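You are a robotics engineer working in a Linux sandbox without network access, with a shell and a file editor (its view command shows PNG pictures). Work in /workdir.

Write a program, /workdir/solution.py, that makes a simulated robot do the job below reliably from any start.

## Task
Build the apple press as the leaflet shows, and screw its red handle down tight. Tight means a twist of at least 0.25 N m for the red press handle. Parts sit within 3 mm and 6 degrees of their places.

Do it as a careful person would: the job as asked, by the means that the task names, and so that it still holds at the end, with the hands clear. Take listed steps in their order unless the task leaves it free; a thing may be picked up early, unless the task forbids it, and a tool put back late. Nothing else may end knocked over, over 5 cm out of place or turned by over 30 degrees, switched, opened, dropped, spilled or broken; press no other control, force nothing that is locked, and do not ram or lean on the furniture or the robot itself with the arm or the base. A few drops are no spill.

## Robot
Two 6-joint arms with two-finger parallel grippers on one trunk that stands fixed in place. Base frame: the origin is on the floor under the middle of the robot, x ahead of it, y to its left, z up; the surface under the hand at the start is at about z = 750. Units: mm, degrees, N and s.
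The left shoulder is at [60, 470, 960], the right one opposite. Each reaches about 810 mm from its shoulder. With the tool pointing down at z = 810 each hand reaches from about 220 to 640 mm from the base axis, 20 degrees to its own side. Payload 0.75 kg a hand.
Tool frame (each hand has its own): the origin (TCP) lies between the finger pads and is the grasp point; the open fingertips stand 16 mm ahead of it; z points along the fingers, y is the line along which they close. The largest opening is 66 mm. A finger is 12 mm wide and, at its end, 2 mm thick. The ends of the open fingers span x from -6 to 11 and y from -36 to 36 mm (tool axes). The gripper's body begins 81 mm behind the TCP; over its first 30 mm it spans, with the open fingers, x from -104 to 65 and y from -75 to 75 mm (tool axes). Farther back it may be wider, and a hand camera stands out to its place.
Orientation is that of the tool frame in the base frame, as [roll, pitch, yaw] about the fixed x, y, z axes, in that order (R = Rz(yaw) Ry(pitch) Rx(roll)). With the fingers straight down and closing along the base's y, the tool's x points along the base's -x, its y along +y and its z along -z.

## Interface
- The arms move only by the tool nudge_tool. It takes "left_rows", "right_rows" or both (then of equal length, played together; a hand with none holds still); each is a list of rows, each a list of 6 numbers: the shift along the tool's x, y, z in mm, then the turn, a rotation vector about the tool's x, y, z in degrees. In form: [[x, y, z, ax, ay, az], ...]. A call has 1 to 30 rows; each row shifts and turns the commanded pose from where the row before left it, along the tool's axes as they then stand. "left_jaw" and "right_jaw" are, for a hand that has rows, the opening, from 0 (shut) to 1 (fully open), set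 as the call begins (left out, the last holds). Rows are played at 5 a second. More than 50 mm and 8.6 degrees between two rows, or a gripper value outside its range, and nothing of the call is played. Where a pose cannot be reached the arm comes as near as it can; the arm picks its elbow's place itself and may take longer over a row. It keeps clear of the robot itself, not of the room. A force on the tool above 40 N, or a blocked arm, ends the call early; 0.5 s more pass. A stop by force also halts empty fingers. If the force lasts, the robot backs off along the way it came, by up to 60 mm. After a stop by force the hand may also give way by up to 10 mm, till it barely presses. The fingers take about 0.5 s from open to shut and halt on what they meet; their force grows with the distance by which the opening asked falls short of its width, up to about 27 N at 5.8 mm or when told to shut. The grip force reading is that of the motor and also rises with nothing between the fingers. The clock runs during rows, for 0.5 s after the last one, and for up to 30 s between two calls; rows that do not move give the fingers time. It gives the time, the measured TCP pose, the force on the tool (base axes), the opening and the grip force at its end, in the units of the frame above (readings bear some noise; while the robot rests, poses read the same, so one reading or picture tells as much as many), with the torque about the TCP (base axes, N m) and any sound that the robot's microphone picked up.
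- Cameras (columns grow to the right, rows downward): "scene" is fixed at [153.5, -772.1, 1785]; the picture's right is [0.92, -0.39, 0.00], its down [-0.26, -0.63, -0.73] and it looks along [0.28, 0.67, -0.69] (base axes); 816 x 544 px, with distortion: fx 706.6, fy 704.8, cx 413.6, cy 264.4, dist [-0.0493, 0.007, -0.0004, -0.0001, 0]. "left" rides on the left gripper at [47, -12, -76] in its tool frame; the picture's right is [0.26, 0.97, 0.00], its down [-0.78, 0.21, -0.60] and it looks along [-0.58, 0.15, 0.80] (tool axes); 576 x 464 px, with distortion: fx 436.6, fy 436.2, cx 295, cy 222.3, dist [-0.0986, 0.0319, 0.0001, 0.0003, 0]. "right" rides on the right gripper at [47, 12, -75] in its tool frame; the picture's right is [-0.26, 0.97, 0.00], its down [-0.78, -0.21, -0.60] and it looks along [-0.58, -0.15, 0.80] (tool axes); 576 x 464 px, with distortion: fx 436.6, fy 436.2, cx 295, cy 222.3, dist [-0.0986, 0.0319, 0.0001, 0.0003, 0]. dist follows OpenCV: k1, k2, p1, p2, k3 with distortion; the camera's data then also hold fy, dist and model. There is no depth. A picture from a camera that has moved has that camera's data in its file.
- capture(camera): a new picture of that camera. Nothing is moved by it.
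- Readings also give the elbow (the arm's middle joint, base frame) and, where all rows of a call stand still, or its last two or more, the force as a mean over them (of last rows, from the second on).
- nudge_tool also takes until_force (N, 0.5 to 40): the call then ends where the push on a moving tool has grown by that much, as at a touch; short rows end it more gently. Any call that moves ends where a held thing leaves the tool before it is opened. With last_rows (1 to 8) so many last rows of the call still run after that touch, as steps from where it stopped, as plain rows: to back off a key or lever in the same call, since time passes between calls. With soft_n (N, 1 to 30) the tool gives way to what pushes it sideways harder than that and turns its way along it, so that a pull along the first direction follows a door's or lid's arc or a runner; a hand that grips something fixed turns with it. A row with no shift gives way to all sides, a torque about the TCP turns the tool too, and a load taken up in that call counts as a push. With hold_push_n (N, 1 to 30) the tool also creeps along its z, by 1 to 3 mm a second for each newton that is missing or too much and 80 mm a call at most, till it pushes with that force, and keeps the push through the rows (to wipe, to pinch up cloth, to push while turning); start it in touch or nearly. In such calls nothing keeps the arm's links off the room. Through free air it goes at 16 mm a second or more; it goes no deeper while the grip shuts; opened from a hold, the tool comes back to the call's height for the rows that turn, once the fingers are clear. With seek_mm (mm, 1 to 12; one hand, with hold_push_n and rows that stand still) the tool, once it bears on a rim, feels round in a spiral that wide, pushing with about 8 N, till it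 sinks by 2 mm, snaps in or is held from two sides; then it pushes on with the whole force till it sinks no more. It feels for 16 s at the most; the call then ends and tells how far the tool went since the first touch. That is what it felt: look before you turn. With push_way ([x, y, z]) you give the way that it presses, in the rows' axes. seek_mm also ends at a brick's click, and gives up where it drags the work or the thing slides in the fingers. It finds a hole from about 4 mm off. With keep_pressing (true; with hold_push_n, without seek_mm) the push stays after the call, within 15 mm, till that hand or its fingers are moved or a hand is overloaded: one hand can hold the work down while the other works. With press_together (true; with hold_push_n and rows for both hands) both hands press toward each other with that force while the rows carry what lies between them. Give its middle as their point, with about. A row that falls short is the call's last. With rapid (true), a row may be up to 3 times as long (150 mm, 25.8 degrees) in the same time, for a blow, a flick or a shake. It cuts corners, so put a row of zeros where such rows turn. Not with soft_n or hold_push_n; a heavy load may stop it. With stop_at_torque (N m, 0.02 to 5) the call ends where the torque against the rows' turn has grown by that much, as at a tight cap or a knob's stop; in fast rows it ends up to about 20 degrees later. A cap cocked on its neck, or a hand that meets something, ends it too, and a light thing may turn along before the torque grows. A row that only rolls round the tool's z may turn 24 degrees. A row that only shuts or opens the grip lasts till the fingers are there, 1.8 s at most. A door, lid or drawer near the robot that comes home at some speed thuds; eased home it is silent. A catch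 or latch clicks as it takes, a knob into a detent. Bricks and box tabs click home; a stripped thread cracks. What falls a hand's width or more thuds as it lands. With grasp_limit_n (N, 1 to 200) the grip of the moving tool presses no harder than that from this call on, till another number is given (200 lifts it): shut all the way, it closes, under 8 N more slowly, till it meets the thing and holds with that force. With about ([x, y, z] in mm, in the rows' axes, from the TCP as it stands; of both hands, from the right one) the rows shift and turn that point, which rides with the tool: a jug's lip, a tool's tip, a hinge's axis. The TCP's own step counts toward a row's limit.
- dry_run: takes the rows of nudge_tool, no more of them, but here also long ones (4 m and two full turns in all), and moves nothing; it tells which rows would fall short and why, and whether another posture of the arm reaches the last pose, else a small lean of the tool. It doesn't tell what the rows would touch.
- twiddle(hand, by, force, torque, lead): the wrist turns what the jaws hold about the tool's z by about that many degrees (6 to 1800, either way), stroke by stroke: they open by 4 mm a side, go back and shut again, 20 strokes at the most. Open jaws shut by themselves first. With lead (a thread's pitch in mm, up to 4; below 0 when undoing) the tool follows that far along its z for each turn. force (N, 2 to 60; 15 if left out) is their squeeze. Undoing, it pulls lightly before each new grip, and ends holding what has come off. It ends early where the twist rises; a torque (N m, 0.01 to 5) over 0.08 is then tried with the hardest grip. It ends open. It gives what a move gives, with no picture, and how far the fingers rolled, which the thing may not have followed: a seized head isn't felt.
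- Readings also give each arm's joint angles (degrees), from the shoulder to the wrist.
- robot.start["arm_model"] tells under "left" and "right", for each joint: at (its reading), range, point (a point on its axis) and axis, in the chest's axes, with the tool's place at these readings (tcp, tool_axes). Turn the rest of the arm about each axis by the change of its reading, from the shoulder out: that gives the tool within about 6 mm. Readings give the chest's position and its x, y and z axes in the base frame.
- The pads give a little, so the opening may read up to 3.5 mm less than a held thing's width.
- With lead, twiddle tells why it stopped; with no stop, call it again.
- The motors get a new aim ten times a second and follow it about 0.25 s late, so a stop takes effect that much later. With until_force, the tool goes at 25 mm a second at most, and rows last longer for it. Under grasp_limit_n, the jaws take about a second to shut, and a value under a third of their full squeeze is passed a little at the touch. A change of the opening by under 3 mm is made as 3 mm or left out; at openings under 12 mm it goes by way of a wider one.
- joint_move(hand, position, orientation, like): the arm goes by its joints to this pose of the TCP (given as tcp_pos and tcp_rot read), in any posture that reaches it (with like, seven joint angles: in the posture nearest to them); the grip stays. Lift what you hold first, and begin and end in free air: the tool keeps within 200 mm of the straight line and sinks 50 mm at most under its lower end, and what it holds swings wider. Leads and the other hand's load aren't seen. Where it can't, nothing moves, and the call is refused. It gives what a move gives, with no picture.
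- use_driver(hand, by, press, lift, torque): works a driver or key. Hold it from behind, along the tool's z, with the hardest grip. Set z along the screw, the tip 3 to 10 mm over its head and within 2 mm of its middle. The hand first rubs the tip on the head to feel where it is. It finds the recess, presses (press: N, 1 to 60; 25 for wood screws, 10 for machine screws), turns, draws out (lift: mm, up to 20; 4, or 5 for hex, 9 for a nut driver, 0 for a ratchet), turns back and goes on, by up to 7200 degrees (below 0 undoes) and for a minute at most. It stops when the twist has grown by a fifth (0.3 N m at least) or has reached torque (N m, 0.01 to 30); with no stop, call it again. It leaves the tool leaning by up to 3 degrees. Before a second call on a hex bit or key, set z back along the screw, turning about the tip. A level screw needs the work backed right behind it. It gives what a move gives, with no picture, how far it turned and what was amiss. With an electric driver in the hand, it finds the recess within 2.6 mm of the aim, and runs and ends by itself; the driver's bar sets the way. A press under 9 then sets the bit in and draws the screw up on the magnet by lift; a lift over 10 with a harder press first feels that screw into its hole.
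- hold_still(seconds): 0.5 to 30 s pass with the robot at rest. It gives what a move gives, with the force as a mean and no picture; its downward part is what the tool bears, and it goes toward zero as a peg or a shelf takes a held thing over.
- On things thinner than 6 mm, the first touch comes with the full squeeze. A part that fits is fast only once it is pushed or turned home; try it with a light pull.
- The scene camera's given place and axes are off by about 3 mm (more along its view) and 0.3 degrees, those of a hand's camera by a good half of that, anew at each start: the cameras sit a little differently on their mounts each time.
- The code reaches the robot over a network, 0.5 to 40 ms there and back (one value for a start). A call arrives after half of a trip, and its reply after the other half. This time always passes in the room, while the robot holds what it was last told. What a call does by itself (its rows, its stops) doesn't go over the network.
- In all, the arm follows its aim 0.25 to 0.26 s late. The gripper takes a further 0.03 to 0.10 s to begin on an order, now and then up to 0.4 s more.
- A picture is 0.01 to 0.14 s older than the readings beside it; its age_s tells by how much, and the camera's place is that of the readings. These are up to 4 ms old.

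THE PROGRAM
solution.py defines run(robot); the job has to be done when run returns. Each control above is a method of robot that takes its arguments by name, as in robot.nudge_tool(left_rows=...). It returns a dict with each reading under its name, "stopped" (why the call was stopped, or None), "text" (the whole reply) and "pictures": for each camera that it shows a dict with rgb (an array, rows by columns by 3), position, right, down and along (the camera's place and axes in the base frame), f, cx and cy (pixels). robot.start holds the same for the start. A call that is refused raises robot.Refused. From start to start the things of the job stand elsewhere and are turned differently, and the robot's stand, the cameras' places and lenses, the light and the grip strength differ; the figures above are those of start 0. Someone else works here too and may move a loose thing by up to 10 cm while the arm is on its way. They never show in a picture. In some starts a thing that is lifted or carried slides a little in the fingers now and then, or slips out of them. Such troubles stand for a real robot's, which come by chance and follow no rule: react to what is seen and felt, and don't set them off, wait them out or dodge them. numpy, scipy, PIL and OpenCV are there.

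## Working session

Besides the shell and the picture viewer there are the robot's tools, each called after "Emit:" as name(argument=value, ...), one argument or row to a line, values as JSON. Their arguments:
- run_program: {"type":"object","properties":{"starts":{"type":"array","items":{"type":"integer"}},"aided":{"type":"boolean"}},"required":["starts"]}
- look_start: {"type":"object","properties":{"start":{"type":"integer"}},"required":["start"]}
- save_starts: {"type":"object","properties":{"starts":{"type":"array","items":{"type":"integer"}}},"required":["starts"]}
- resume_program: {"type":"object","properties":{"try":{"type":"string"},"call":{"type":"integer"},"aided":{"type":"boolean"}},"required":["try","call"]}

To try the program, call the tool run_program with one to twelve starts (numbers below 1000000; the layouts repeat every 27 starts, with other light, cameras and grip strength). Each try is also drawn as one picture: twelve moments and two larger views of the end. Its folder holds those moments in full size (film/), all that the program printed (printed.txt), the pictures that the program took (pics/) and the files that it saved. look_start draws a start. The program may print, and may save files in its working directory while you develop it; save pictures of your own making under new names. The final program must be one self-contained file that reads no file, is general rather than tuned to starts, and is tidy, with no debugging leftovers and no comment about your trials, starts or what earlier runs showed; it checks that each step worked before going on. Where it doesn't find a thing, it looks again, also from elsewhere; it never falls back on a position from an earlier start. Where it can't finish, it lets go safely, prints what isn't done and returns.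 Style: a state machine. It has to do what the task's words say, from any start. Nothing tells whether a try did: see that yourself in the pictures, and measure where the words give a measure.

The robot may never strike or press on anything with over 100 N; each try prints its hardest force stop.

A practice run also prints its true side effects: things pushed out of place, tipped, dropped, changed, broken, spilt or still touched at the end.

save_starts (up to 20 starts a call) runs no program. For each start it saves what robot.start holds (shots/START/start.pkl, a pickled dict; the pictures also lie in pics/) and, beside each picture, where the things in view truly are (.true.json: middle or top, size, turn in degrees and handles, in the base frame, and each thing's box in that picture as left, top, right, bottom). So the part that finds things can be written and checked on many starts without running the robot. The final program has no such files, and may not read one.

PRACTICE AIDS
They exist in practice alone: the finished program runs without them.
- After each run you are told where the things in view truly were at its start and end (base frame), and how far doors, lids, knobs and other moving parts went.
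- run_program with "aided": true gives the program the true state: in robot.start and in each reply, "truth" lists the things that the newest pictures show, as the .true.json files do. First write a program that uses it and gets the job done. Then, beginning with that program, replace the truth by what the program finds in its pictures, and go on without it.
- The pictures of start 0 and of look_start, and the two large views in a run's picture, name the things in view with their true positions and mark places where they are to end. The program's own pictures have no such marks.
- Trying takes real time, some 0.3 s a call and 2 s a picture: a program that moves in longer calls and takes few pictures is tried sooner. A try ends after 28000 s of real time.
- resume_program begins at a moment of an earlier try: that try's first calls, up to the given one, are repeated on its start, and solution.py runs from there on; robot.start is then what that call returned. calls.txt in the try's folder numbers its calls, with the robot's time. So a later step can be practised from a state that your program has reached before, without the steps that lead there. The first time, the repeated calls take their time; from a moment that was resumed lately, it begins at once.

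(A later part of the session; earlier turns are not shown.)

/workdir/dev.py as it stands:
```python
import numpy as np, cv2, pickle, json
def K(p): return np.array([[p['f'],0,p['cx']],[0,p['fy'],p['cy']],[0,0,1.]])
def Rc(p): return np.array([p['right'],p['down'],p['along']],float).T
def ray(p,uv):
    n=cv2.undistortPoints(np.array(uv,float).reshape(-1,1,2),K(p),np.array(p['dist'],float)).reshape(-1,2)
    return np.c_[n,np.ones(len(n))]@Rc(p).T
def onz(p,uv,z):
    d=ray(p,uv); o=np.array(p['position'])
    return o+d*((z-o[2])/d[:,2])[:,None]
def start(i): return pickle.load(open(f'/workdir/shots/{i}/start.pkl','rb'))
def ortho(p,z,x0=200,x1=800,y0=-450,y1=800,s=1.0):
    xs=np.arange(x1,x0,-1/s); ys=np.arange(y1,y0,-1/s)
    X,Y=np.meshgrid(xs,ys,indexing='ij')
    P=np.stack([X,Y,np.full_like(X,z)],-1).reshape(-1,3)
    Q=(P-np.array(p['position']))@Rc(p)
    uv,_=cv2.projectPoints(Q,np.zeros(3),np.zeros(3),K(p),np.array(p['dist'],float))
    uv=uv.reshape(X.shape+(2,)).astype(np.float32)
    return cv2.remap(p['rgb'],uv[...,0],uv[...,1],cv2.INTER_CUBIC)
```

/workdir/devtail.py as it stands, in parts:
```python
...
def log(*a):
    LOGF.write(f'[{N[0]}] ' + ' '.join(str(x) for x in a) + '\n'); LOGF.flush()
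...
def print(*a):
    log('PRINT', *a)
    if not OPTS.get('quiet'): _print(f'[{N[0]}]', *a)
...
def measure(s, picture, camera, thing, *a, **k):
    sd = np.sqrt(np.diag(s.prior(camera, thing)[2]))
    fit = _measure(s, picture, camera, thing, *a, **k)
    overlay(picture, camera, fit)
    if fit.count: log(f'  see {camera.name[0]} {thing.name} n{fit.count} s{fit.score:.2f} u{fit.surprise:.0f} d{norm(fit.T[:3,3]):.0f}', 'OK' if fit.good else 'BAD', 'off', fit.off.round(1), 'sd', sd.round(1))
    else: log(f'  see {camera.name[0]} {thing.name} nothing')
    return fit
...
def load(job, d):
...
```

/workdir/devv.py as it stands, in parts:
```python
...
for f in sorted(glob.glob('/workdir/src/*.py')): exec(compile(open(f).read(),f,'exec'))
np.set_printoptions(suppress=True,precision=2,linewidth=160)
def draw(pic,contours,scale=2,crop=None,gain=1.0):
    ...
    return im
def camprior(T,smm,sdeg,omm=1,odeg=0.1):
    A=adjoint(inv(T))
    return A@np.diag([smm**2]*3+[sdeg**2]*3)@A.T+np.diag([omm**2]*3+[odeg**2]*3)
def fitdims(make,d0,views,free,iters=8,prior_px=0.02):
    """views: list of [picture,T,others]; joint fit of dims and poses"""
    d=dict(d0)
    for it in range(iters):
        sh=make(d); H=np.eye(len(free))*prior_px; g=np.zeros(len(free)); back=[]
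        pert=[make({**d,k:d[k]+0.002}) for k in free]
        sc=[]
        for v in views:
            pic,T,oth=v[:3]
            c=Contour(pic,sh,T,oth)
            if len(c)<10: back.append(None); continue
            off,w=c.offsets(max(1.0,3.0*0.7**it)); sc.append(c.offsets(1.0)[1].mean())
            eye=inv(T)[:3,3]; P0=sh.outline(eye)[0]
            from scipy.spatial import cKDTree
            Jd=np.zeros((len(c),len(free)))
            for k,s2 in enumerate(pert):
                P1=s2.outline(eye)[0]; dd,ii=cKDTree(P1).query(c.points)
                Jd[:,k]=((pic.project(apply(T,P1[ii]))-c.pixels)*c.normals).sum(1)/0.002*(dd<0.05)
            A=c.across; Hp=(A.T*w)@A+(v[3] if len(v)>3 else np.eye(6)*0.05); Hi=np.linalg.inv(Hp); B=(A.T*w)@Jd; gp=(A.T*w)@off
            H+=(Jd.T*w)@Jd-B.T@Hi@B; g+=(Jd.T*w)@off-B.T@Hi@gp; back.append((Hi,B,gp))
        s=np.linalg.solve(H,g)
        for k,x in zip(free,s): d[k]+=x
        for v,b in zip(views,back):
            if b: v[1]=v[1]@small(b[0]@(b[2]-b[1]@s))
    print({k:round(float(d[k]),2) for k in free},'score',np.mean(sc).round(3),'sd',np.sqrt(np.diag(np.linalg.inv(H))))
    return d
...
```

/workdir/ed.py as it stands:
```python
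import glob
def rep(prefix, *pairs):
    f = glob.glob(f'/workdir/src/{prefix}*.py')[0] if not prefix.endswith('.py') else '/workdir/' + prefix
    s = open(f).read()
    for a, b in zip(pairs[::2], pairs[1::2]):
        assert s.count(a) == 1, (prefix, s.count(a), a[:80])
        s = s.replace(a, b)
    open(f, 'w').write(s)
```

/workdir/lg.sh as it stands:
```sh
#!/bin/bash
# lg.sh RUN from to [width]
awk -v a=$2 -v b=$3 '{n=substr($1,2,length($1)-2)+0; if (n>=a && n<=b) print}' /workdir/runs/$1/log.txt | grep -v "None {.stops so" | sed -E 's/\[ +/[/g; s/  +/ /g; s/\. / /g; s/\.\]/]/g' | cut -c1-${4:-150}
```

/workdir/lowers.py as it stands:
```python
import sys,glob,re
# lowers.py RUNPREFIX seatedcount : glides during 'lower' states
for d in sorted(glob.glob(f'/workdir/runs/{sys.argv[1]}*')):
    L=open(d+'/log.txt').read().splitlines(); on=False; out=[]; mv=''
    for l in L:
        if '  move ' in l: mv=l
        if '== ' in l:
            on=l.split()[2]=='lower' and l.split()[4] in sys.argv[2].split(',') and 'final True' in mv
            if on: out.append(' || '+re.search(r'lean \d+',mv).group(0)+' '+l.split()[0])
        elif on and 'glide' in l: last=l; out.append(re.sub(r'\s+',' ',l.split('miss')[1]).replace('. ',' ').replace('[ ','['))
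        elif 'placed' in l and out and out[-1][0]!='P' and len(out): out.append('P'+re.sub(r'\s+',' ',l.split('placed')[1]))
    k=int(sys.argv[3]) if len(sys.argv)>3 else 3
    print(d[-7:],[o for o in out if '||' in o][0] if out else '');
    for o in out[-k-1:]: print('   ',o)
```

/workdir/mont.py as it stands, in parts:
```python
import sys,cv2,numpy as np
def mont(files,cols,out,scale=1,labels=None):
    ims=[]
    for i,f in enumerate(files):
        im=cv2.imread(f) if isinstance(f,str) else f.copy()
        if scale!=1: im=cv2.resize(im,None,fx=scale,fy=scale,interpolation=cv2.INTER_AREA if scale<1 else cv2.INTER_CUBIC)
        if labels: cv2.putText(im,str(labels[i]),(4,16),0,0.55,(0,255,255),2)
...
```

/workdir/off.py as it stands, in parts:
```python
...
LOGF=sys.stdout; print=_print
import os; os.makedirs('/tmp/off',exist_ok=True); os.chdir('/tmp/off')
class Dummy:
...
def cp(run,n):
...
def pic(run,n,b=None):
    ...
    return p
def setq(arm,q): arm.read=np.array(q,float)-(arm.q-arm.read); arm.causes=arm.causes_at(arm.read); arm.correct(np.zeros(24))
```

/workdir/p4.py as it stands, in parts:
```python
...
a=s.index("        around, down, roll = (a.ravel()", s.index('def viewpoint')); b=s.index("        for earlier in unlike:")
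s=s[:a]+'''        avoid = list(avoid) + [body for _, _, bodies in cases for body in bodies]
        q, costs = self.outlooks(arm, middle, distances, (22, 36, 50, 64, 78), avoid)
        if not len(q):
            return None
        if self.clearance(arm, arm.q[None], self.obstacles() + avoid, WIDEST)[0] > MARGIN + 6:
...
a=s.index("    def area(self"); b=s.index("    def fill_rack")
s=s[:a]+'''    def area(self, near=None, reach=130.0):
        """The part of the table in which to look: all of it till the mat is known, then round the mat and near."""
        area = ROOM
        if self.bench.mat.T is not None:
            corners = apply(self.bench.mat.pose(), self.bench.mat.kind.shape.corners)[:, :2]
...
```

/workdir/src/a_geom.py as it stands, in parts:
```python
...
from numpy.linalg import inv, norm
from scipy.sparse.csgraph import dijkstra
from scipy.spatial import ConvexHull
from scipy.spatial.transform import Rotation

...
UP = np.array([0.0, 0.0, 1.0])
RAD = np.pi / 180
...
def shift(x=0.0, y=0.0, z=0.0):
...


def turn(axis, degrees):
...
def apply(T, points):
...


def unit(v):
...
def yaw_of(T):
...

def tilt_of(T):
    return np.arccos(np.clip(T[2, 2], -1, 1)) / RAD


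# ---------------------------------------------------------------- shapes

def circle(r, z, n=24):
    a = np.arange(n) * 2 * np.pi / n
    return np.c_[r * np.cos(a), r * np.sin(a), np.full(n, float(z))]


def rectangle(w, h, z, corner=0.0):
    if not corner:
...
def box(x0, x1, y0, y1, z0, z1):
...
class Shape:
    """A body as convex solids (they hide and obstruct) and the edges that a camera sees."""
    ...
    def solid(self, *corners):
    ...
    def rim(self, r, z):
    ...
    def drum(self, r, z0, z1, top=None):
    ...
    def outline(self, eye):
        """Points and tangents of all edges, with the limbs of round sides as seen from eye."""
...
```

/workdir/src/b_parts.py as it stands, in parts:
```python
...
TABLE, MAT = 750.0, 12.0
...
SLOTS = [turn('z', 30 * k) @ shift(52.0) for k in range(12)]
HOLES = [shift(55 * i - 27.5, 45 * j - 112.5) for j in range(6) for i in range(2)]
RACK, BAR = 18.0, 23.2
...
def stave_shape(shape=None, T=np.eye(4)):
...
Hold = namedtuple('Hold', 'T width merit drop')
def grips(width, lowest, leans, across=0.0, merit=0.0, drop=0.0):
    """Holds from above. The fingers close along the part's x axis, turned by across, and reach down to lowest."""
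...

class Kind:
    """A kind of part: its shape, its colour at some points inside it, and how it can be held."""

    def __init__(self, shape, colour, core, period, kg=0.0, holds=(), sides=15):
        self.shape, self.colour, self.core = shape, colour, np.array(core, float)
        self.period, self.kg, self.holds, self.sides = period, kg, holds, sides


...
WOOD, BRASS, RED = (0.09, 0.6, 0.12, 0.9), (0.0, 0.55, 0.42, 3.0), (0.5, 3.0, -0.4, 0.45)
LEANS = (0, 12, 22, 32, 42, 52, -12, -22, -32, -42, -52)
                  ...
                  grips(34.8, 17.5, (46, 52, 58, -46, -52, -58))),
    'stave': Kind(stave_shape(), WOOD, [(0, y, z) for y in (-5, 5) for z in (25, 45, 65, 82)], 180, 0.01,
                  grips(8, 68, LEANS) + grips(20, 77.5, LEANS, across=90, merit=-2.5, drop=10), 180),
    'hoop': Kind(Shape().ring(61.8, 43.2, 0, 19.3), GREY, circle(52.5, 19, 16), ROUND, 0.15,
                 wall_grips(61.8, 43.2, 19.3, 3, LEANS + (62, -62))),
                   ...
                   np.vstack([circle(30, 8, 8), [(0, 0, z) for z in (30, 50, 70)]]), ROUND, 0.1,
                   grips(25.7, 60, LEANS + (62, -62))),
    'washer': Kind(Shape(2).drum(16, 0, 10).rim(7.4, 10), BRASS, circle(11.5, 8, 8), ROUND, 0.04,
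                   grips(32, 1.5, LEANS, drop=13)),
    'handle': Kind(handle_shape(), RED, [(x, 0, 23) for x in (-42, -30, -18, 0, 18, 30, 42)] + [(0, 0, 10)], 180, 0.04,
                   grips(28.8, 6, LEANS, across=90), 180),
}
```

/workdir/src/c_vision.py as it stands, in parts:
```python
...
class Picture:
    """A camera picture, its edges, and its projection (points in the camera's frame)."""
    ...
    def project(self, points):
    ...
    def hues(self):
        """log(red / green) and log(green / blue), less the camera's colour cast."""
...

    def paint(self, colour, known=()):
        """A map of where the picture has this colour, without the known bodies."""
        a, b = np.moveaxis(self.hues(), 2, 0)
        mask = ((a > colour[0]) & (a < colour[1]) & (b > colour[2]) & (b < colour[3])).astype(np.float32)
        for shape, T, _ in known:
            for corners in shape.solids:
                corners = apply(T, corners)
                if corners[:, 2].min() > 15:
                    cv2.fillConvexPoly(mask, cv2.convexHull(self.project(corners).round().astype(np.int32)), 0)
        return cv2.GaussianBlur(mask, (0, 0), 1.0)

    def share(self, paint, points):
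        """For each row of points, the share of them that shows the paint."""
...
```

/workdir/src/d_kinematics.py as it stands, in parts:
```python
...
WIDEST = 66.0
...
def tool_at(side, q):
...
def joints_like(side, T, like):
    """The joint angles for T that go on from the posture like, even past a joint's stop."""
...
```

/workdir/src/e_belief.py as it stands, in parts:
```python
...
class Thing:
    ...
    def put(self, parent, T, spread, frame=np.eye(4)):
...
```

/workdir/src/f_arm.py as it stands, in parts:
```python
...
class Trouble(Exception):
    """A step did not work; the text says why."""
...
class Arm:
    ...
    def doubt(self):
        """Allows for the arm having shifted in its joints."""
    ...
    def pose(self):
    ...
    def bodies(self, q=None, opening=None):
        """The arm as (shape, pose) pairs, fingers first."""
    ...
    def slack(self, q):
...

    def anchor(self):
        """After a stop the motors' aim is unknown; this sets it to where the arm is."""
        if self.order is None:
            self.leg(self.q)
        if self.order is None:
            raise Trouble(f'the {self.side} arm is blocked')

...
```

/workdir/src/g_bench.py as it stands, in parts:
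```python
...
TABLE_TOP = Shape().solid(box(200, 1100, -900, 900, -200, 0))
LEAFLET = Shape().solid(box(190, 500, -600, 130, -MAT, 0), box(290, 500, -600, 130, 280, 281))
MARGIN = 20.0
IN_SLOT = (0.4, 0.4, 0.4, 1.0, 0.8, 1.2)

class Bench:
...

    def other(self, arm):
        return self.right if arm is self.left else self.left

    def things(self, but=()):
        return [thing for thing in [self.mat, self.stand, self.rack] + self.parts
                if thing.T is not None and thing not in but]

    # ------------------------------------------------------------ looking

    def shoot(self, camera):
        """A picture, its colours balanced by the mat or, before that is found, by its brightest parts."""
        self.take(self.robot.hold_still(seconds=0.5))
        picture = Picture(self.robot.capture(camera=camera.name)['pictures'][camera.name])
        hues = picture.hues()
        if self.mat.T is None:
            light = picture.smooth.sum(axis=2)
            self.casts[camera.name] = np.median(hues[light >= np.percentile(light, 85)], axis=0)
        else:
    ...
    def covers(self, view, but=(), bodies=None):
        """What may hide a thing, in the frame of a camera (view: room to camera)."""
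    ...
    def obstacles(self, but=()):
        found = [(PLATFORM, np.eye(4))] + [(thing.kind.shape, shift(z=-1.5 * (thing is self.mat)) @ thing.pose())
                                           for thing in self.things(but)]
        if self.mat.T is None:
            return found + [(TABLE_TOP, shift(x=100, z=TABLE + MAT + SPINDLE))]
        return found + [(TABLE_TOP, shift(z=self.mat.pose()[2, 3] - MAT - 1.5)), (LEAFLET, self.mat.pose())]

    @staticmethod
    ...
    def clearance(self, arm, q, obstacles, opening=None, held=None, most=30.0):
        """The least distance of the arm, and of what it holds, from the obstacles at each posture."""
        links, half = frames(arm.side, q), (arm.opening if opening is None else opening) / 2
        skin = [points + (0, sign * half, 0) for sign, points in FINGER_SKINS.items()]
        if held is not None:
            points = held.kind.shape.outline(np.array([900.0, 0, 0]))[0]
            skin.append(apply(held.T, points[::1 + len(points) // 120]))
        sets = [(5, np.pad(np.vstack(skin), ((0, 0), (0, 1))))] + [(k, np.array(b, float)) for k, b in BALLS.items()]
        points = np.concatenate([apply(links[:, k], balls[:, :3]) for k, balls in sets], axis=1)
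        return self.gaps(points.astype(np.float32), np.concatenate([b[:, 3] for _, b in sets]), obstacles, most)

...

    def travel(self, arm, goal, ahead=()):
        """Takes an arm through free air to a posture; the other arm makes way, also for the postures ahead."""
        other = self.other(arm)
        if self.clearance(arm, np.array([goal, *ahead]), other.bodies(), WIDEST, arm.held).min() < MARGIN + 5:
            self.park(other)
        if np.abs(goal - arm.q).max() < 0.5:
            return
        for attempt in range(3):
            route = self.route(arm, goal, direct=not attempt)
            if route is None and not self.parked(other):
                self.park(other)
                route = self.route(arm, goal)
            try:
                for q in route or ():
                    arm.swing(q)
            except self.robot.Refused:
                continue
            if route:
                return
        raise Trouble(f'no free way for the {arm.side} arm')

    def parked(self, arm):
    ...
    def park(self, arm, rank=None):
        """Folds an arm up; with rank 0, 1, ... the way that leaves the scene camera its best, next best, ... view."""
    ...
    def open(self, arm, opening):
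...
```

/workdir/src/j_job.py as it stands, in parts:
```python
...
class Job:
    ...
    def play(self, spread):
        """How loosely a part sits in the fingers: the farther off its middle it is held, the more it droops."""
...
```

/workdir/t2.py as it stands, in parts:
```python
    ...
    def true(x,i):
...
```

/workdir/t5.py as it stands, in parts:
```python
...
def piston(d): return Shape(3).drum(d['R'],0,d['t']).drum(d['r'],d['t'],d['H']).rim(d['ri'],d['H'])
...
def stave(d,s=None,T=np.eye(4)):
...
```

```bash
cd /workdir && ./lg.sh 023_start72 925 950 150 | grep -v "see . pan\|see . floor\|see . stand" | head -32; echo; ./lg.sh 023_start67 443 499 170 | grep -v "see . pan\|see . floor\|see . stand\|glide\|jaws\|see . rack\|nothing\|== rec" | head -64
```

```text
[925] glide l miss [0.4 -0.2 -0.3] [-0.2 0.2 0 ] F [1 0 0] w30.2
[926] glide l miss [-0.6 0 -2.3] [0.1 -0.2 -0.3] push3 F [7 -6 0] w30.2
[926] height 10.7
[926] == release seated 16 t 1292.6
[927] glide l miss [0.1 0.3 -1.1] [0.1 -0.1 0 ] F [0 2 -2] w30.2
[928] jaws l 35.7 -> 35.3
[929] glide l miss [-0.1 -0.7 -0.7] [0.1 0.1 0.1] F [-6 6 -2] w35.3
[929] == check seated 16 t 1297.2
[931] see r washer n89 s0.89 u2 d333 OK off [0.1 1.4 -0.5 0 -0 0 ] sd [0.8 1 3 1.2 1.2 2 ]
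[931] placed [0.3 1 -0.2 -0 -0 0 ]
[931] == choose seated 17 t 1298.2
[931] == inspect seated 17 t 1298.2
[932] swing l [-53 7 80 13 102 67] miss [0 -0.4 0.4 -0.2 -0.4 0.4] w35.3
[933] swing l [-67 43 72 24 103 8] miss [-0.2 -0.3 0.5 0.2 -0.1 -0.3] w35.3
[934] jaws l 66.0 -> 65.9
[936] found l handle n110 s0.88 [340 133.5 760.2] yaw 22.9 tilt 0.1
[936] == plan seated 17 t 1304.9
[936] move left handle at [340 134 760] w28.8 lean 0 merit 7.6 final True to [484 129 926] [-51 33 99 0 49 106] [-39 42 47 0 91 111]
[936] == approach seated 17 t 1304.9
[937] jaws l 48.8 -> 49.0
[938] swing l [-51 27 98 0 55 106] miss [-0 0 0.1 0.1 -0.3 -0.4] w49.0
[940] see l handle n93 s0.82 u1 d148 OK off [0.2 -0.2 0.3 -0.1 0.1 0.1] sd [0.6 0.5 0.6 0.3 0.3 0.3]
[940] == grasp seated 17 t 1311.3
[941] glide l miss [0.1 -0.2 -0.5] [0.1 -0 -0.3] F [1 -1 1] w49.0
[942] glide l miss [-0.2 0.2 0.6] [0.1 -0 -0.3] F [1 0 1] w49.0
[943] jaws l 0.0 -> 28.4
[944] glide l miss [-3.3 0.7 -4.3] [0.6 0.5 -0.3] F [-2 2 -6] w28.4
[944] == carry seated 17 t 1317.5
[945] REPLY joint_move stopped (left hand): the held thing left the tool; the commanded pose is now the measured one {}
[945] swing l [-51 16 81 0 84 106] miss [0.2 2.9 4.5 0 -9.1 0 ] w0.0
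[945] PRINT carry: the left arm was stopped: stopped (left hand): the held thing left the tool; the commanded pose is now the measured one
[945] == recover seated 17 t 1319.1

[443] see r stave n104 s0.79 u2 d335 OK off [-0.9 0.8 1.6 0.4 -0.5 -0.8] sd [1 0.9 3 1.2 1.2 3.6]
[443] placed [0 -0 0 0 0 -0]
[443] == choose seated 10 t 629.8
[443] == plan seated 10 t 629.8
[443] move right stave at [316 -249 761] w8 lean 0 merit 6.0 final False to [318 -24 762] [40 10 122 0 48 131] [60 39 73 -0 68 150]
[443] == approach seated 10 t 629.8
[444] swing r [44 7 112 -88 -42 159] miss [-0 0 0 0.8 -0 -0.4] w65.9
[445] swing r [40 5 118 0 57 131] miss [0 -0 -0.1 -0.1 0.3 -0.2] w65.9
[447] see r stave n83 s0.90 u0 d208 OK off [0.3 0.3 0.2 0.4 0.2 -0.1] sd [0.8 0.8 0.7 1 0.8 3.2]
[447] == grasp seated 10 t 635.9
[452] == carry seated 10 t 643.2
[453] swing l [-44 7 79 -0 84 17] miss [0.2 0.2 -0.2 -0.2 -0.1 0.2] w12.8
[454] swing l [0 -64 156 0 38 0] miss [0.6 0.2 -0.2 -0.4 0.1 0.4] w12.8
[455] swing r [40 -1 112 1 69 131] miss [-0 0.1 0 -0 -0 0 ] w6.9
[456] REPLY joint_move stopped (right hand): the held thing left the tool; the commanded pose is now the measured one {'heard': 'thud'}
[456] swing r [60 33 62 -0 85 150] miss [-1.5 -2 4.3 0 -1.4 -1 ] w0.0
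[456] PRINT carry: the right arm was stopped: stopped (right hand): the held thing left the tool; the commanded pose is now the measured one
[456] == search seated 10 t 650.1
[457] swing r [65 32 61 15 89 74] miss [0.1 0.2 -0.3 -0.1 0.2 0.3] w0.0
[461] swing r [-0 -23 107 8 64 37] miss [0.1 0 0.2 -0.2 -0.3 -0.2] w65.9
[462] swing r [-65 -64 156 0 38 0] miss [0.3 0.1 0 -0.6 -0.2 0.5] w65.9
[464] found s stave n136 s0.85 [363.3 699.4 766.4] yaw 85.1 tilt 93.4
[464] cpu 6
[464] == inspect seated 10 t 662.6
[465] swing l [61 15 128 104 -23 57] miss [-0.6 -0.5 0.5 -0.1 -0.1 0.2] w12.8
[468] found l stave n26 s0.96 [462.8 649.9 773.1] yaw 102.9 tilt 88.8
[468] == plan seated 10 t 671.2
[468] move left stave at [463 650 773] w20 lean 52 merit -0.1 final False to [373 -70 762] [47 53 68 -29 84 -46] [-74 53 56 56 66 -96]
[468] == approach seated 10 t 671.2
[469] swing l [55 -20 103 38 34 5] miss [-0.4 0.2 -0.3 0.6 0.1 -0.6] w65.9
[470] swing l [49 53 61 -28 92 -47] miss [0.2 -0.2 -0 -0 -0.1 -0.1] w65.9
[472] see l stave n50 s0.27 u11 d184 BAD off [-4.8 3.3 5.1 10.5 10.6 -6.2] sd [4.9 4.6 4.9 3.5 3.6 8.5]
[472] PRINT approach: the stave is not where it was
[472] == inspect seated 10 t 679.8
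[473] swing l [59 36 104 -75 69 -62] miss [-0.1 -0.1 0 -0.1 -0.2 0.2] w65.9
[475] found l stave n25 s0.99 [324.7 614.6 772.9] yaw 82.9 tilt 89.6
[475] == plan seated 10 t 682.9
[475] move left stave at [325 615 773] w8 lean 52 merit 2.4 final False to [318 -24 762] [14 45 84 13 86 16] [-52 32 103 -90 29 116]
[475] == approach seated 10 t 682.9
[476] swing l [13 39 74 12 103 19] miss [0.2 0.2 -0.2 0 0.3 0.1] w65.9
[477] swing l [13 45 76 12 94 17] miss [-0 -0.1 0.1 -0 0.1 0.2] w65.9
[479] see l stave n73 s0.05 u12 d207 BAD off [-41.1 -35.1 5.6 -1 1.1 8.2] sd [13.4 11.9 2.6 3.3 3.7 8.5]
[479] PRINT approach: the stave is not where it was
[479] == inspect seated 10 t 688.9
[480] swing l [12 19 110 2 68 -58] miss [0.2 0 0 -0.1 -0.3 0.3] w65.9
[482] found l stave n104 s0.71 [421 712.8 778.6] yaw 86.6 tilt 97.1
[482] == plan seated 10 t 692.0
[482] PRINT plan: no way to take the stave to its place
[482] == inspect seated 10 t 692.0
[483] swing l [53 27 98 -22 44 166] miss [0 0.1 0 -0.3 0.3 -0.1] w65.9
[485] found l stave n31 s0.96 [540.5 671.7 776.2] yaw 119.5 tilt 89.6
[485] == plan seated 10 t 698.4
[485] move left stave at [541 672 776] w20 lean 52 merit -1.1 final False to [373 -25 762] [46 59 56 -34 84 -62] [-73 44 74 60 60 -104]
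[485] == approach seated 10 t 698.4
[486] swing l [50 47 68 -29 73 22] miss [1.6 -1.9 -1.4 -0.4 -0.7 1.9] w65.5
[487] swing l [49 51 62 -31 79 -7] miss [-0 -0.3 0.4 0.2 -0.5 0 ] w65.9
[488] swing l [49 54 55 -32 85 -35] miss [0.3 0.6 -1 0.4 0.8 -0.3] w65.9
[489] swing l [48 58 49 -33 91 -64] miss [1.1 -0.4 1 0.8 -0.6 1 ] w65.9
[491] see l stave n11 s0.11 u12 d209 BAD off [7.2 -3.9 -14.4 -4.1 -8.7 -0.5] sd [3 1.6 5 2.2 4.5 7.8]
[491] PRINT approach: the stave is not where it was
[491] == inspect seated 10 t 708.5
[492] swing l [49 55 57 -37 83 -79] miss [-1.8 0.8 -0.7 0.4 0.6 5.8] w66.1
[493] REPLY joint_move stopped (left hand): the arm was blocked (hand on something outside); the commanded pose is now the measured one {}
[493] swing l [50 41 85 -57 54 -142] miss [-4.3 9.7 -20.4 14.9 22.2 61.2] w65.9
```

View /workdir/runs/023_start67/film.png

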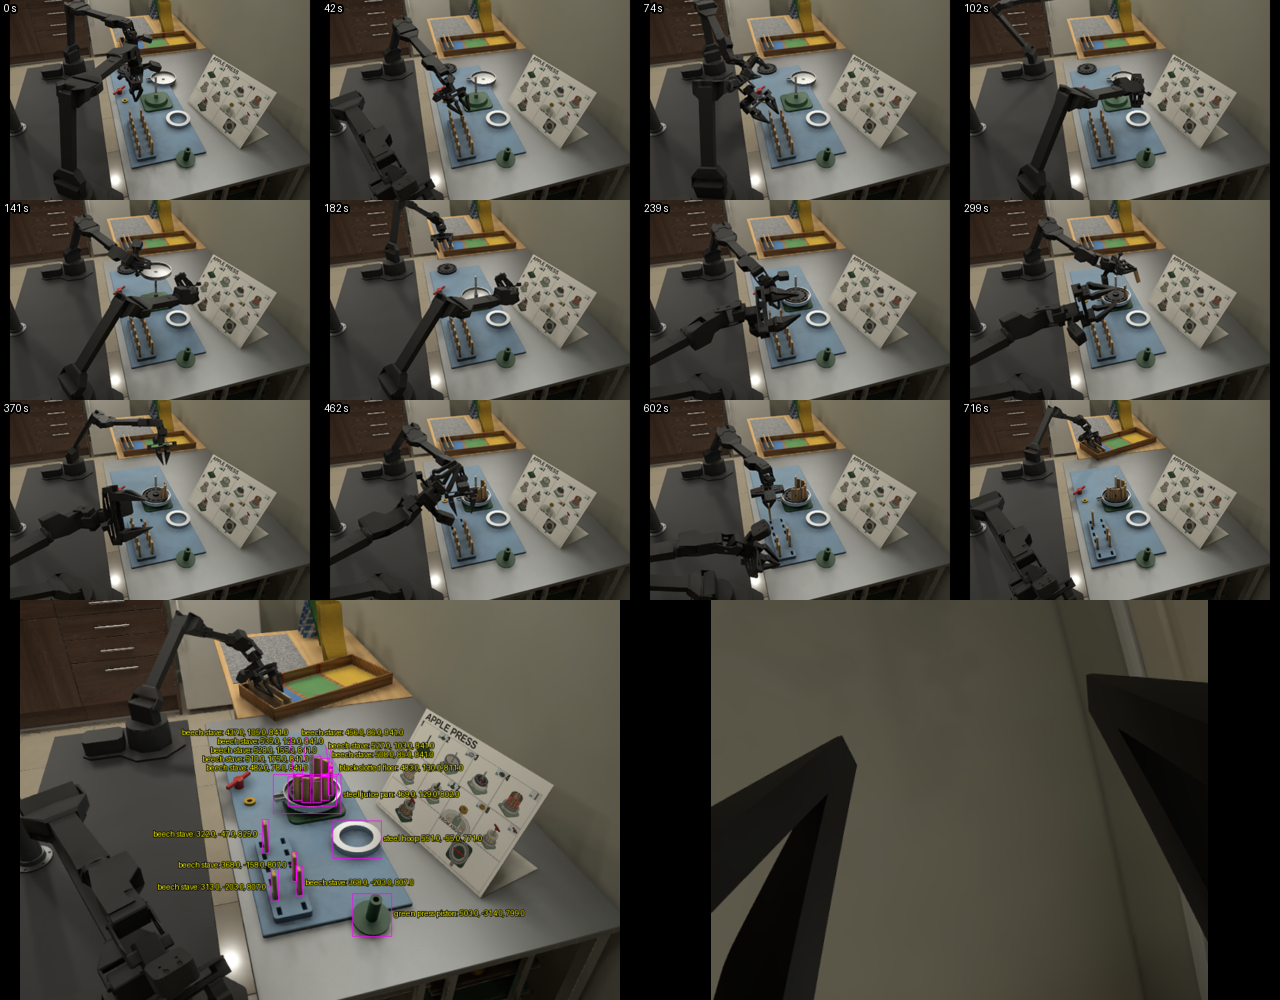

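```bash
cd /workdir
cat > t27.py <<'E'
from off import *
from mont import mont
ims=[]
for run in ('023_start66','023_start75','023_start76'):
    f=sorted(glob.glob(f'/workdir/runs/{run}/cp_*'))[0]; job,b=cp(run,int(f[-8:-4])); p=pic(run,int([l.split()[0] for l in open(f'/workdir/runs/{run}/calls.txt') if 'capture' in l][0]))
    V=inv(b.scene.pose())@b.mat.pose(); im=np.clip(p.rgb[...,::-1]*1.4,0,255).astype(np.uint8); im=cv2.resize(im,None,fx=2,fy=2,interpolation=cv2.INTER_CUBIC)
    for y in (423,473,523,573,623):
        for x in range(-220,421,20):
            u,v=p.project(apply(V,np.array([[x,y,-12.]])))[0]*2; cv2.circle(im,(int(u),int(v)),1+(x%100==0),(0,255,255) if y!=523 else (0,0,255),-1)
    u,v=(p.project(apply(V,np.array([[50,480,-12.]])))[0]*2).astype(int); ims.append(im[max(v-130,0):v+90,u-300:u+300])
    print(b.mat.pose()[:3,3],yaw_of(b.mat.pose()))
mont(ims,2,'/workdir/v/a.png',1,[1,2,3])
E
python3 t27.py
```

```text
[438.66 179.19 757.88] -0.35414721315552705
[530.81 132.71 761.5 ] 0.23477600834982937
[481.84  81.98 760.5 ] 0.3537912277560818
```

View /workdir/v/a.png

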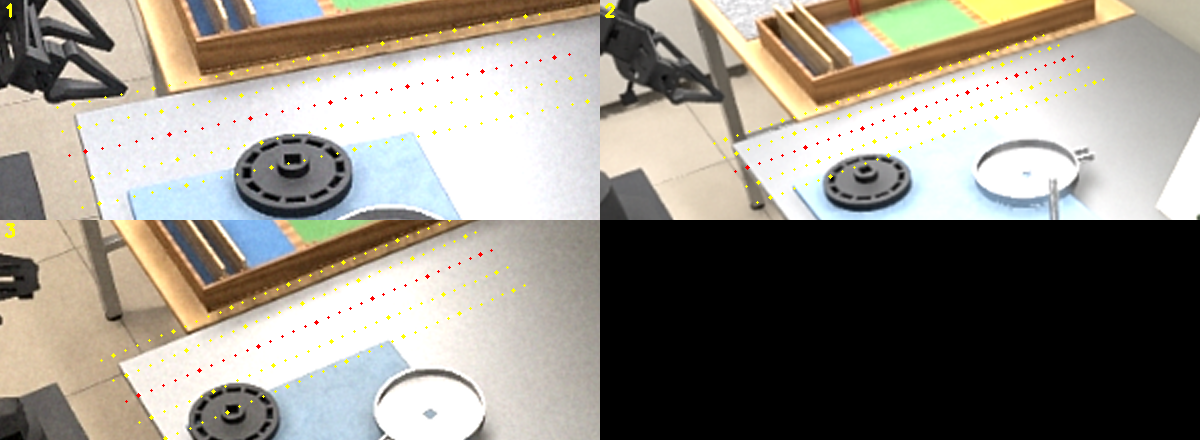

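```bash
cd /workdir && cat > t28.py <<'E'
from devv import *
from dev import start
out=[];ims=[]
for i in range(40):
    S=start(i); TR=json.load(open(f'shots/{i}/pics/000_scene.true.json'))['things']; st=np.array([t['centre'] for t in TR if t['name']=='beech stave']); x,y=st[:,0].min()+170-48,st[:,1].max()+153-5
    p=Picture(S['pictures']['scene']); light=p.smooth.sum(2); p.cast=np.median(p.hues()[light>=np.percentile(light,85)],axis=0); m=p.paint(WOOD)
    V=inv(p.told)@shift(x,y,750); ys=np.arange(425,800,5); sh=p.share(m,apply(V,np.array([[[a,c,0] for a in range(-100,300,10)] for c in ys],float).reshape(-1,3)).reshape(len(ys),-1,3))
    out.append((i,int(y),int(ys[np.argmax(sh>.3)]) if sh.max()>.3 else None))
print(out)
E
python3 t28.py; python3 show.py 023_start72 791 816 raw=1 cols=2 scale=2.2 crop=150,100,420,330
```

```text
[(0, 175, 595), (1, 226, 595), (2, 176, 590), (3, 75, 595), (4, 225, 595), (5, 176, 605), (6, 176, 610), (7, 225, 595), (8, 176, 590), (9, 176, 600), (10, 175, 610), (11, 75, 630), (12, 175, 605), (13, 126, 600), (14, 175, 605), (15, 126, 625), (16, 75, 595), (17, 75, 615), (18, 125, None), (19, 175, 605), (20, 125, 605), (21, 126, 600), (22, 75, 610), (23, 175, 620), (24, 126, 615), (25, 126, 610), (26, 125, 605), (27, 175, 595), (28, 226, 605), (29, 175, 605), (30, 75, 620), (31, 226, 605), (32, 175, 590), (33, 175, 615), (34, 225, 600), (35, 176, None), (36, 175, 620), (37, 175, 615), (38, 76, 610), (39, 175, 610)]
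```

View /workdir/v/a.png

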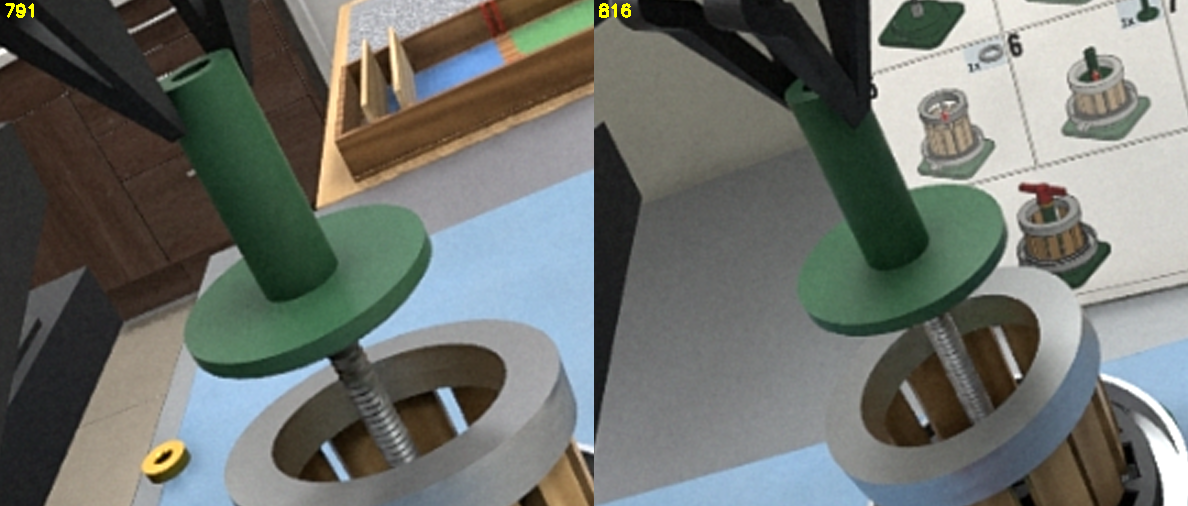

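```bash
cd /workdir && f() { ./lg.sh 023_start$1 $2 $3 125 | grep -v "see . pan\|see . floor\|see . stand\|see . rack\|== "; echo; }; f 66 786 799; f 68 496 510 | grep -v swing;  f 75 203 216 | grep -v swing; f 78 163 177 | grep -v swing
```

```text
[787] see r handle n57 s0.87 u1 d239 OK off [1.4 -0.1 1.1 -0.2 -0.5 -0.4] sd [1.9 0.9 1.7 1.7 2.8 1.1]
[789] see l handle n82 s0.91 u3 d108 OK off [-0.7 0 -0.1 -0.4 0.4 0.1] sd [0.8 0.3 0.6 0.5 0.4 0.4]
[790] glide l miss [1.2 -0.6 0.4] [-0.1 -0.1 -0.4] F [0 -1 0] w28.5
[791] glide l miss [0.5 0.7 1.1] [-0.2 -0.3 -0 ] F [6 -4 -1] w28.5
[792] REPLY nudge_tool stopped in row 4 (left hand): the force on the tool passed its limit at 40 N (the readings are from af
[792] glide l miss [0.9 1.1 -0.2] [0.3 0 0.2] push3 F [-1 2 2] w28.5
[792] PRINT lower: the handle has met something
[793] swing l [-35 35 60 0 86 115] miss [-0 0 -0 -0 0.1 -0 ] w28.5
[794] glide l miss [1.2 -1.2 2.1] [-0.4 -0.1 0.2] F [0 1 -5] w28.5
[795] swing r [30 -55 145 49 33 1] miss [0 0.4 -0.1 -0.3 0.5 0.8] w65.5
[796] swing l [-35 35 56 0 90 115] miss [0.1 0.1 -0 -0 0 -0.1] w28.5
[797] swing r [32 -23 107 -13 -10 -63] miss [0 -0.3 0.1 -1.7 -0.1 2 ] w65.5
[798] swing r [34 33 78 -74 -54 -128] miss [0.1 -0.4 0.3 0 0.2 0.1] w65.5

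[496] glide l miss [0.1 -1 1.9] [-0.1 -0.3 -0.3] F [-2 1 1] w7.0
[497] glide l miss [-0.8 0.8 -1.5] [0.1 0.6 -0.3] F [-5 3 0] w7.0
[498] glide l miss [2.4 -0.1 2 ] [-0.3 -0.5 0.2] F [4 -4 -1] w7.0
[499] glide l miss [-0.4 1.9 -1 ] [0.2 0.2 0.2] F [-1 1 0] w7.0
[500] glide l miss [-1.6 -12 11.6] [-1 -1.3 -0.7] push3 F [0 -4 17] w7.0
[501] glide l miss [-2.4 -13.1 10.9] [-1.3 -1.1 -1 ] push3 F [3 -5 18] w7.0
[502] glide l miss [-2 -7.3 6 ] [-0.6 -0.2 -0.4] F [4 -6 3] w7.0
[503] glide l miss [0 -3.5 5.7] [-0.2 0 0.1] F [3 -3 4] w7.0
[503] PRINT lower: the stave is stuck 13 mm over its place
[504] glide l miss [-0.1 0.1 1.9] [-0 0.1 -0.5] F [1 0 -1] w7.0
[509] see r stave n101 s0.71 u34 d362 OK off [-0.1 18.5 2.5 13.6 0.7 -0.6] sd [1.3 4 1.8 2.5 0.8 3.2]

[207] see r stave n74 s0.96 u0 d227 OK off [-0.3 0 0.3 0.1 -0.4 -0.1] sd [4.4 1.4 1.7 0.8 2.5 3.1]
[208] glide l miss [0.9 1 8.6] [-0.3 -0.9 0.5] F [1 0 1] w18.9
[209] glide l miss [-0.3 -0.5 4.4] [-0.3 -0.2 -0.1] F [-6 3 -1] w18.9
[209] PRINT lower: stuck on the way
[210] glide l miss [0.4 0.5 0.8] [0.4 -0.1 -0.1] F [-1 1 -2] w18.9
[215] see r stave n99 s0.81 u1 d309 OK off [-1.1 0 -0.4 0.4 0.6 -2.3] sd [4.4 1.5 1.7 0.8 2.5 3.2]
[216] glide l miss [-1.2 -1.8 -0.2] [-0.1 -0.2 -0.3] F [1 0 1] w18.9

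[165] see r stave n62 s0.95 u1 d677 OK off [-0.7 0.4 -1 -0.1 0.4 -0.3] sd [1.7 4.2 1.8 2.5 0.8 3.1]
[166] glide l miss [-0.1 -0.7 -0.2] [-0.1 -0 -0 ] F [1 -1 2] w6.8
[167] glide l miss [-0.2 0.3 -0.4] [0.3 0.1 0.1] F [1 -1 1] w6.8
[168] glide l miss [-0.8 0.2 -0 ] [-0.2 -0.1 0.1] F [0 -2 1] w6.8
[170] see r stave nothing
[170] see r stave nothing
[170] PRINT lower: the held stave is not seen
[171] glide l miss [-0.2 -1 5.6] [-0.2 -0.5 -0 ] F [-1 0 -1] w6.8
```

```bash
cd /workdir && python3 - <<'E'
from ed import rep
rep('a_', """def tilt_of(T):
    return np.arccos(np.clip(T[2, 2], -1, 1)) / RAD
""", """def tilt_of(T):
    return np.arccos(np.clip(T[2, 2], -1, 1)) / RAD


def spread_out(points, n):
    \"\"\"n of the points, each as far as can be from those before it.\"\"\"
    gaps, chosen = norm(points - points.mean(axis=0), axis=1) + 1e3, []
    for _ in range(n):
        chosen.append(points[gaps.argmax()])
        gaps = np.minimum(gaps, norm(points - chosen[-1], axis=1))
    return np.array(chosen)
""")
rep('b_', '''class Kind:
    """A kind of part: its shape, its colour at some points inside it, and how it can be held."""

    def __init__(self, shape, colour, core, period, kg=0.0, holds=(), sides=15):
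        self.shape, self.colour, self.core = shape, colour, np.array(core, float)
        self.period, self.kg, self.holds, self.sides = period, kg, holds, sides
''', '''def lying_grips(width, depth, across):
    """Holds on a stave that lies on its side; the finger tips stop just short of the side on which it lies."""
    found = []
    for z, lean, roll in itertools.product((78, 64, 45), (42, 50, 58, 74, 90), (0, 180)):
        T = turn('y', 180 + lean) @ turn('z', roll)
        tips = apply(T, [[-6, 0, 16], [11, 0, 16]])
        T = turn('z', across + 90) @ shift(1.2 - depth / 2 - tips[:, 0].min(), 0, z - tips[:, 2].mean()) @ T
        found.append(Hold(T, width, 0.0, 0.0))
    return found


def bar_grips():
    """Holds on one end of the handle's bar, from all round it."""
    return [Hold(shift(33, 0, BAR) @ turn('x', side) @ turn('y', 180 + lean) @ turn('z', roll) @ shift(-2.5, 0, -10),
                 12, -0.03 * abs(lean), 0.0)
            for side, lean, roll in itertools.product(range(0, 360, 45), (0, 25, -25), (0, 180))]


class Kind:
    """A kind of part: its shape, its colour at some points inside it, and how it can be held.

    spare holds are for a part that lies awkwardly; toppled are the turns in which it can lie without standing.
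    """

    def __init__(self, shape, colour, core, period, kg=0.0, holds=(), sides=15, spare=(), toppled=()):
        self.shape, self.colour, self.core = shape, colour, np.array(core, float)
        self.period, self.kg, self.holds, self.sides = period, kg, holds, sides
        self.spare, self.toppled = list(spare), [shift(z=-apply(T, shape.corners)[:, 2].min()) @ T for T in toppled]
        eyes = np.array([[900.0, 0, 50], [0, 900, 50], [0, 1, 900]])
        self.skin = spread_out(np.vstack([shape.corners] + [shape.outline(eye)[0] for eye in eyes]), 110)
''', """    'stave': Kind(stave_shape(), WOOD, [(0, y, z) for y in (-5, 5) for z in (25, 45, 65, 82)], 180, 0.01,
                  grips(8, 68, LEANS) + grips(20, 77.5, LEANS, across=90, merit=-2.5, drop=10), 180),
""", """    'stave': Kind(stave_shape(), WOOD, [(0, y, z) for y in (-5, 5) for z in range(5, 90, 10)], 180, 0.01,
                  grips(8, 68, LEANS) + grips(20, 77.5, LEANS, across=90, merit=-2.5, drop=10), 180,
                  lying_grips(20, 8, 90) + lying_grips(8, 20, 0) + lying_grips(8, 12, 0),
                  [turn('y', 90), turn('y', 90) @ turn('z', 90)]),
""", """                   grips(25.7, 60, LEANS + (62, -62))),
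""", """                   grips(25.7, 60, LEANS + (62, -62)), 15, grips(25.7, 52, (62, 72, 90, 110)), [turn('y', 111.8)]),
""", """                   grips(32, 1.5, LEANS, drop=13)),
""", """                   grips(32, 1.5, LEANS, drop=13), toppled=[turn('y', 90)]),
""", """                   grips(28.8, 6, LEANS, across=90), 180),
""", """                   grips(28.8, 6, LEANS, across=90), 180, bar_grips(), [turn('y', 90) @ turn('z', 90), turn('y', 175)]),
""")
rep('c_', '''    def paint(self, colour, known=()):
        """A map of where the picture has this colour, without the known bodies."""
''', '''    def paint(self, colour, known=(), blank=0.0):
        """A map of where the picture has this colour; the known bodies are blanked."""
''', "cv2.convexHull(self.project(corners).round().astype(np.int32)), 0)", "cv2.convexHull(self.project(corners).round().astype(np.int32)), blank)")
rep('f_', '''    def anchor(self):
''', '''    def follow(self, path):
        """Goes at an even pace through postures in free air."""
        self.anchor()
        orders, ways = self.orders(path)
        stopped = self.play(orders + orders[-1:], ways)
        if stopped:
            raise Trouble(f'the {self.side} arm was stopped: {stopped}')

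    def anchor(self):
''')
rep('g_', """MARGIN = 20.0
""", """NEXT_TABLE = Shape().solid(box(-210, 600, 580, 1100, -MAT, 95))
MARGIN, TABLE_EDGE = 20.0, -200.0
""", """        return found + [(TABLE_TOP, shift(z=self.mat.pose()[2, 3] - MAT - 1.5)), (LEAFLET, self.mat.pose())]
""", """        mat = self.mat.pose()
        return found + [(TABLE_TOP, shift(z=mat[2, 3] - MAT - 1.5)), (LEAFLET, mat), (NEXT_TABLE, mat)]
""", """            points = held.kind.shape.outline(np.array([900.0, 0, 0]))[0]
            skin.append(apply(held.T, points[::1 + len(points) // 120]))
""", """            skin.append(apply(held.T, held.kind.skin))
""", """    # ------------------------------------------------------------ looking

""", """    def vacant(self, parent, but=None):
        \"\"\"The holes of the rack, or the slots of the floor, in which no stave stands.\"\"\"
        feet = [stave.pose()[:3, 3] for stave in self.staves if stave.parent is parent and stave is not but]
        return [T for T in (HOLES if parent is self.rack else SLOTS)
                if all(norm(foot - (parent.pose() @ T)[:3, 3]) > 10 for foot in feet)]

    # ------------------------------------------------------------ looking

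""", '''    def travel(self, arm, goal, ahead=()):
        """Takes an arm through free air to a posture; the other arm makes way, also for the postures ahead."""
        other = self.other(arm)
        if self.clearance(arm, np.array([goal, *ahead]), other.bodies(), WIDEST, arm.held).min() < MARGIN + 5:
            self.park(other)
        if np.abs(goal - arm.q).max() < 0.5:
            return
        for attempt in range(3):
            route = self.route(arm, goal, direct=not attempt)
            if route is None and not self.parked(other):
''', '''    def lane(self, arm, goal):
        """Postures that carry a held part to a goal, low and away from the table's edge; None if there are none."""
        part, mat = arm.held, self.mat.pose()
        middle = apply(part.T, part.kind.shape.middle)
        a, b = apply(arm.pose(), middle), apply(tool_at(arm.side, goal), middle)
        stations = np.linspace(0, 1, int(max(norm((b - a)[:2]) / 22, np.abs(goal - arm.q).max() / 12)) + 2)
        levels = np.union1d([a[2], b[2]], np.arange(min(a[2], b[2]), max(a[2], b[2]) + 130, 22))
        grid = np.meshgrid(stations, np.arange(-88, 89, 22), levels, indexing='ij')
        along, aside, z = (axis.reshape(-1, 1) for axis in grid)
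        points = np.c_[(a + along * (b - a) + aside * unit(np.cross(UP, b - a)))[:, :2], z]
        first, last = (np.argmin(norm(points - end, axis=1) + np.abs(along[:, 0] - s)) for s, end in enumerate((a, b)))
        like = arm.q + along * (goal - arm.q)
        tools = tool_at(arm.side, like)
        tools[:, :3, 3] = points - tools[:, :3, :3] @ middle
        q = joints_like(arm.side, tools, like)
        room, gaps = arm.slack(q), np.full(len(q), -99.0)
        able = room >= min(2, room[first], room[last])
        gaps[able] = self.clearance(arm, q[able], self.obstacles([part]) + self.other(arm).bodies(), held=part, most=26)
        for end in (first, last):
            able = able * 1 + (gaps >= np.minimum(12, gaps[end] - 2 + 0.25 * norm((points - points[end])[:, :2], axis=1))) * 2
        risk = (1 + (points[:, 2] - mat[2, 3]) / 80 + np.maximum(0, 1 - (points[:, 0] - mat[0, 3] - TABLE_EDGE) / 110) * 6
                + 3 * ((26 - gaps) / 12) ** 2)
        i, j = cKDTree(np.argwhere(np.ones(grid[0].shape))).query_pairs(1, p=np.inf, output_type='ndarray').T
        joined = (able[i] > 2) & (able[j] > 2) & (np.abs(q[i] - q[j]).max(axis=1) < 30)
        i, j = i[joined], j[joined]
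        costs = csr_matrix(((norm(points[i] - points[j], axis=1) + 6) * (risk[i] + risk[j]), (i, j)), (len(q), len(q)))
        before, chain = dijkstra(costs, False, last, True)[1], [first]
        while before[chain[-1]] >= 0:
            chain.append(before[chain[-1]])
        return q[chain[1:]] if chain[-1] == last else None

    def travel(self, arm, goal, ahead=()):
        """Takes an arm through free air to a posture. The other arm, if empty, makes way, also for the postures ahead."""
        other = self.other(arm)
        if self.clearance(arm, np.array([goal, *ahead]), other.bodies(), WIDEST, arm.held).min() < MARGIN + 5 and not other.held:
            self.park(other)
        if np.abs(goal - arm.q).max() < 0.5:
            return
        for attempt in range(2 * bool(arm.held)):
            lane = self.lane(arm, goal)
            if lane is not None:
                return arm.follow(lane)
            self.park(other)
        for attempt in range(3):
            route = self.route(arm, goal, direct=not attempt)
            if route is None and not self.parked(other) and not other.held:
''')
rep('g_', """        for end in (first, last):
            able = able * 1 + (gaps >= np.minimum(12, gaps[end] - 2 + 0.25 * norm((points - points[end])[:, :2], axis=1))) * 2
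""", """        needs = [gaps[end] - 2 + 0.25 * norm((points - points[end])[:, :2], axis=1) for end in (first, last)]
        able &= gaps >= np.minimum(np.min(needs, axis=0), 12)
""", "joined = (able[i] > 2) & (able[j] > 2) &", "joined = able[i] & able[j] &")
rep('a_', """from scipy.sparse.csgraph import dijkstra
from scipy.spatial import ConvexHull
""", """from scipy.sparse import csr_matrix
from scipy.sparse.csgraph import dijkstra
from scipy.spatial import ConvexHull, cKDTree
""")
E
cat > t29.py <<'E'
from off import *
import re
# piston disc shape
views=[]
for run,ns in (('023_start72',(771,791,803,816)),):
  L=open(f'/workdir/runs/{run}/log.txt').read().splitlines()
  for n in ns:
    job,b=cp(run,725 if os.path.exists(f'/workdir/runs/{run}/cp_0725.pkl') else max(int(f[-8:-4]) for f in glob.glob(f'/workdir/runs/{run}/cp_*') if int(f[-8:-4])<760))
    for arm in b.arms:
        l=[l for l in L if f'swing {arm.side[0]}' in l and int(l[1:l.index(']')])<n][-1]; setq(arm,[float(x) for x in l.split('[')[2].split(']')[0].split()]); arm.doubt(); arm.doubt()
    p=pic(run,n,b); b.right.opening=66; b.left.opening=25
    b.measure(p,b.right.camera,b.pan); b.piston.put(b.stand,shift(z=192),(3,3,5,2,2,.1))
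    fit=b.fit(p,b.right.camera,b.piston); print(fit.score,fit.count); views.append([p,fit.T,b.covers(inv(b.right.camera.pose()),[b.piston])])
exec(open('/workdir/devv.py').read().split('def camprior')[0].split('np.set_printoptions')[1].split('\n',1)[1]); src=open('/workdir/devv.py').read(); exec(src[src.index('def fitdims'):src.index('import os')])
d=fitdims(lambda d:Shape(3).drum(d['R'],d['z0'],d['z1']).drum(d['r'],d['z1'],82).rim(d['b'],82),dict(R=42,z0=1.5,z1=9,r=12.85,b=6.35),views,['z0','z1','r','b'])
E
python3 t29.py | cut -c1-150
```

```text
[0]   see r pan n265 s0.89 u1 d438 OK off [ 3.2  1.  -6.2  0.2 -0.6  0.1] sd [6.4 4.4 6.9 0.6 0.7 0.6]
0.7668329750294572 193
[0]   see r pan n262 s0.88 u2 d400 OK off [ 0.6  2.   1.4  0.  -0.1  0.3] sd [6.1 3.7 6.2 0.5 0.7 0.6]
0.7241518745372899 226
[0]   see r pan n183 s0.87 u6 d390 OK off [ 7.  -1.3 -6.6  0.1 -1.3 -0.4] sd [6.3 4.3 7.1 0.6 0.7 0.7]
0.7168205261167032 198
[0]   see r pan n268 s0.90 u1 d483 OK off [-3.6  2.3  0.2  0.2  0.3 -0.3] sd [5.2 5.8 6.1 0.8 0.5 0.6]
0.7803520565528153 197
{'z0': 1.71, 'z1': 7.97, 'r': 12.74, 'b': 5.31} score 0.892 sd [0.23 0.2  0.05 0.33]
```

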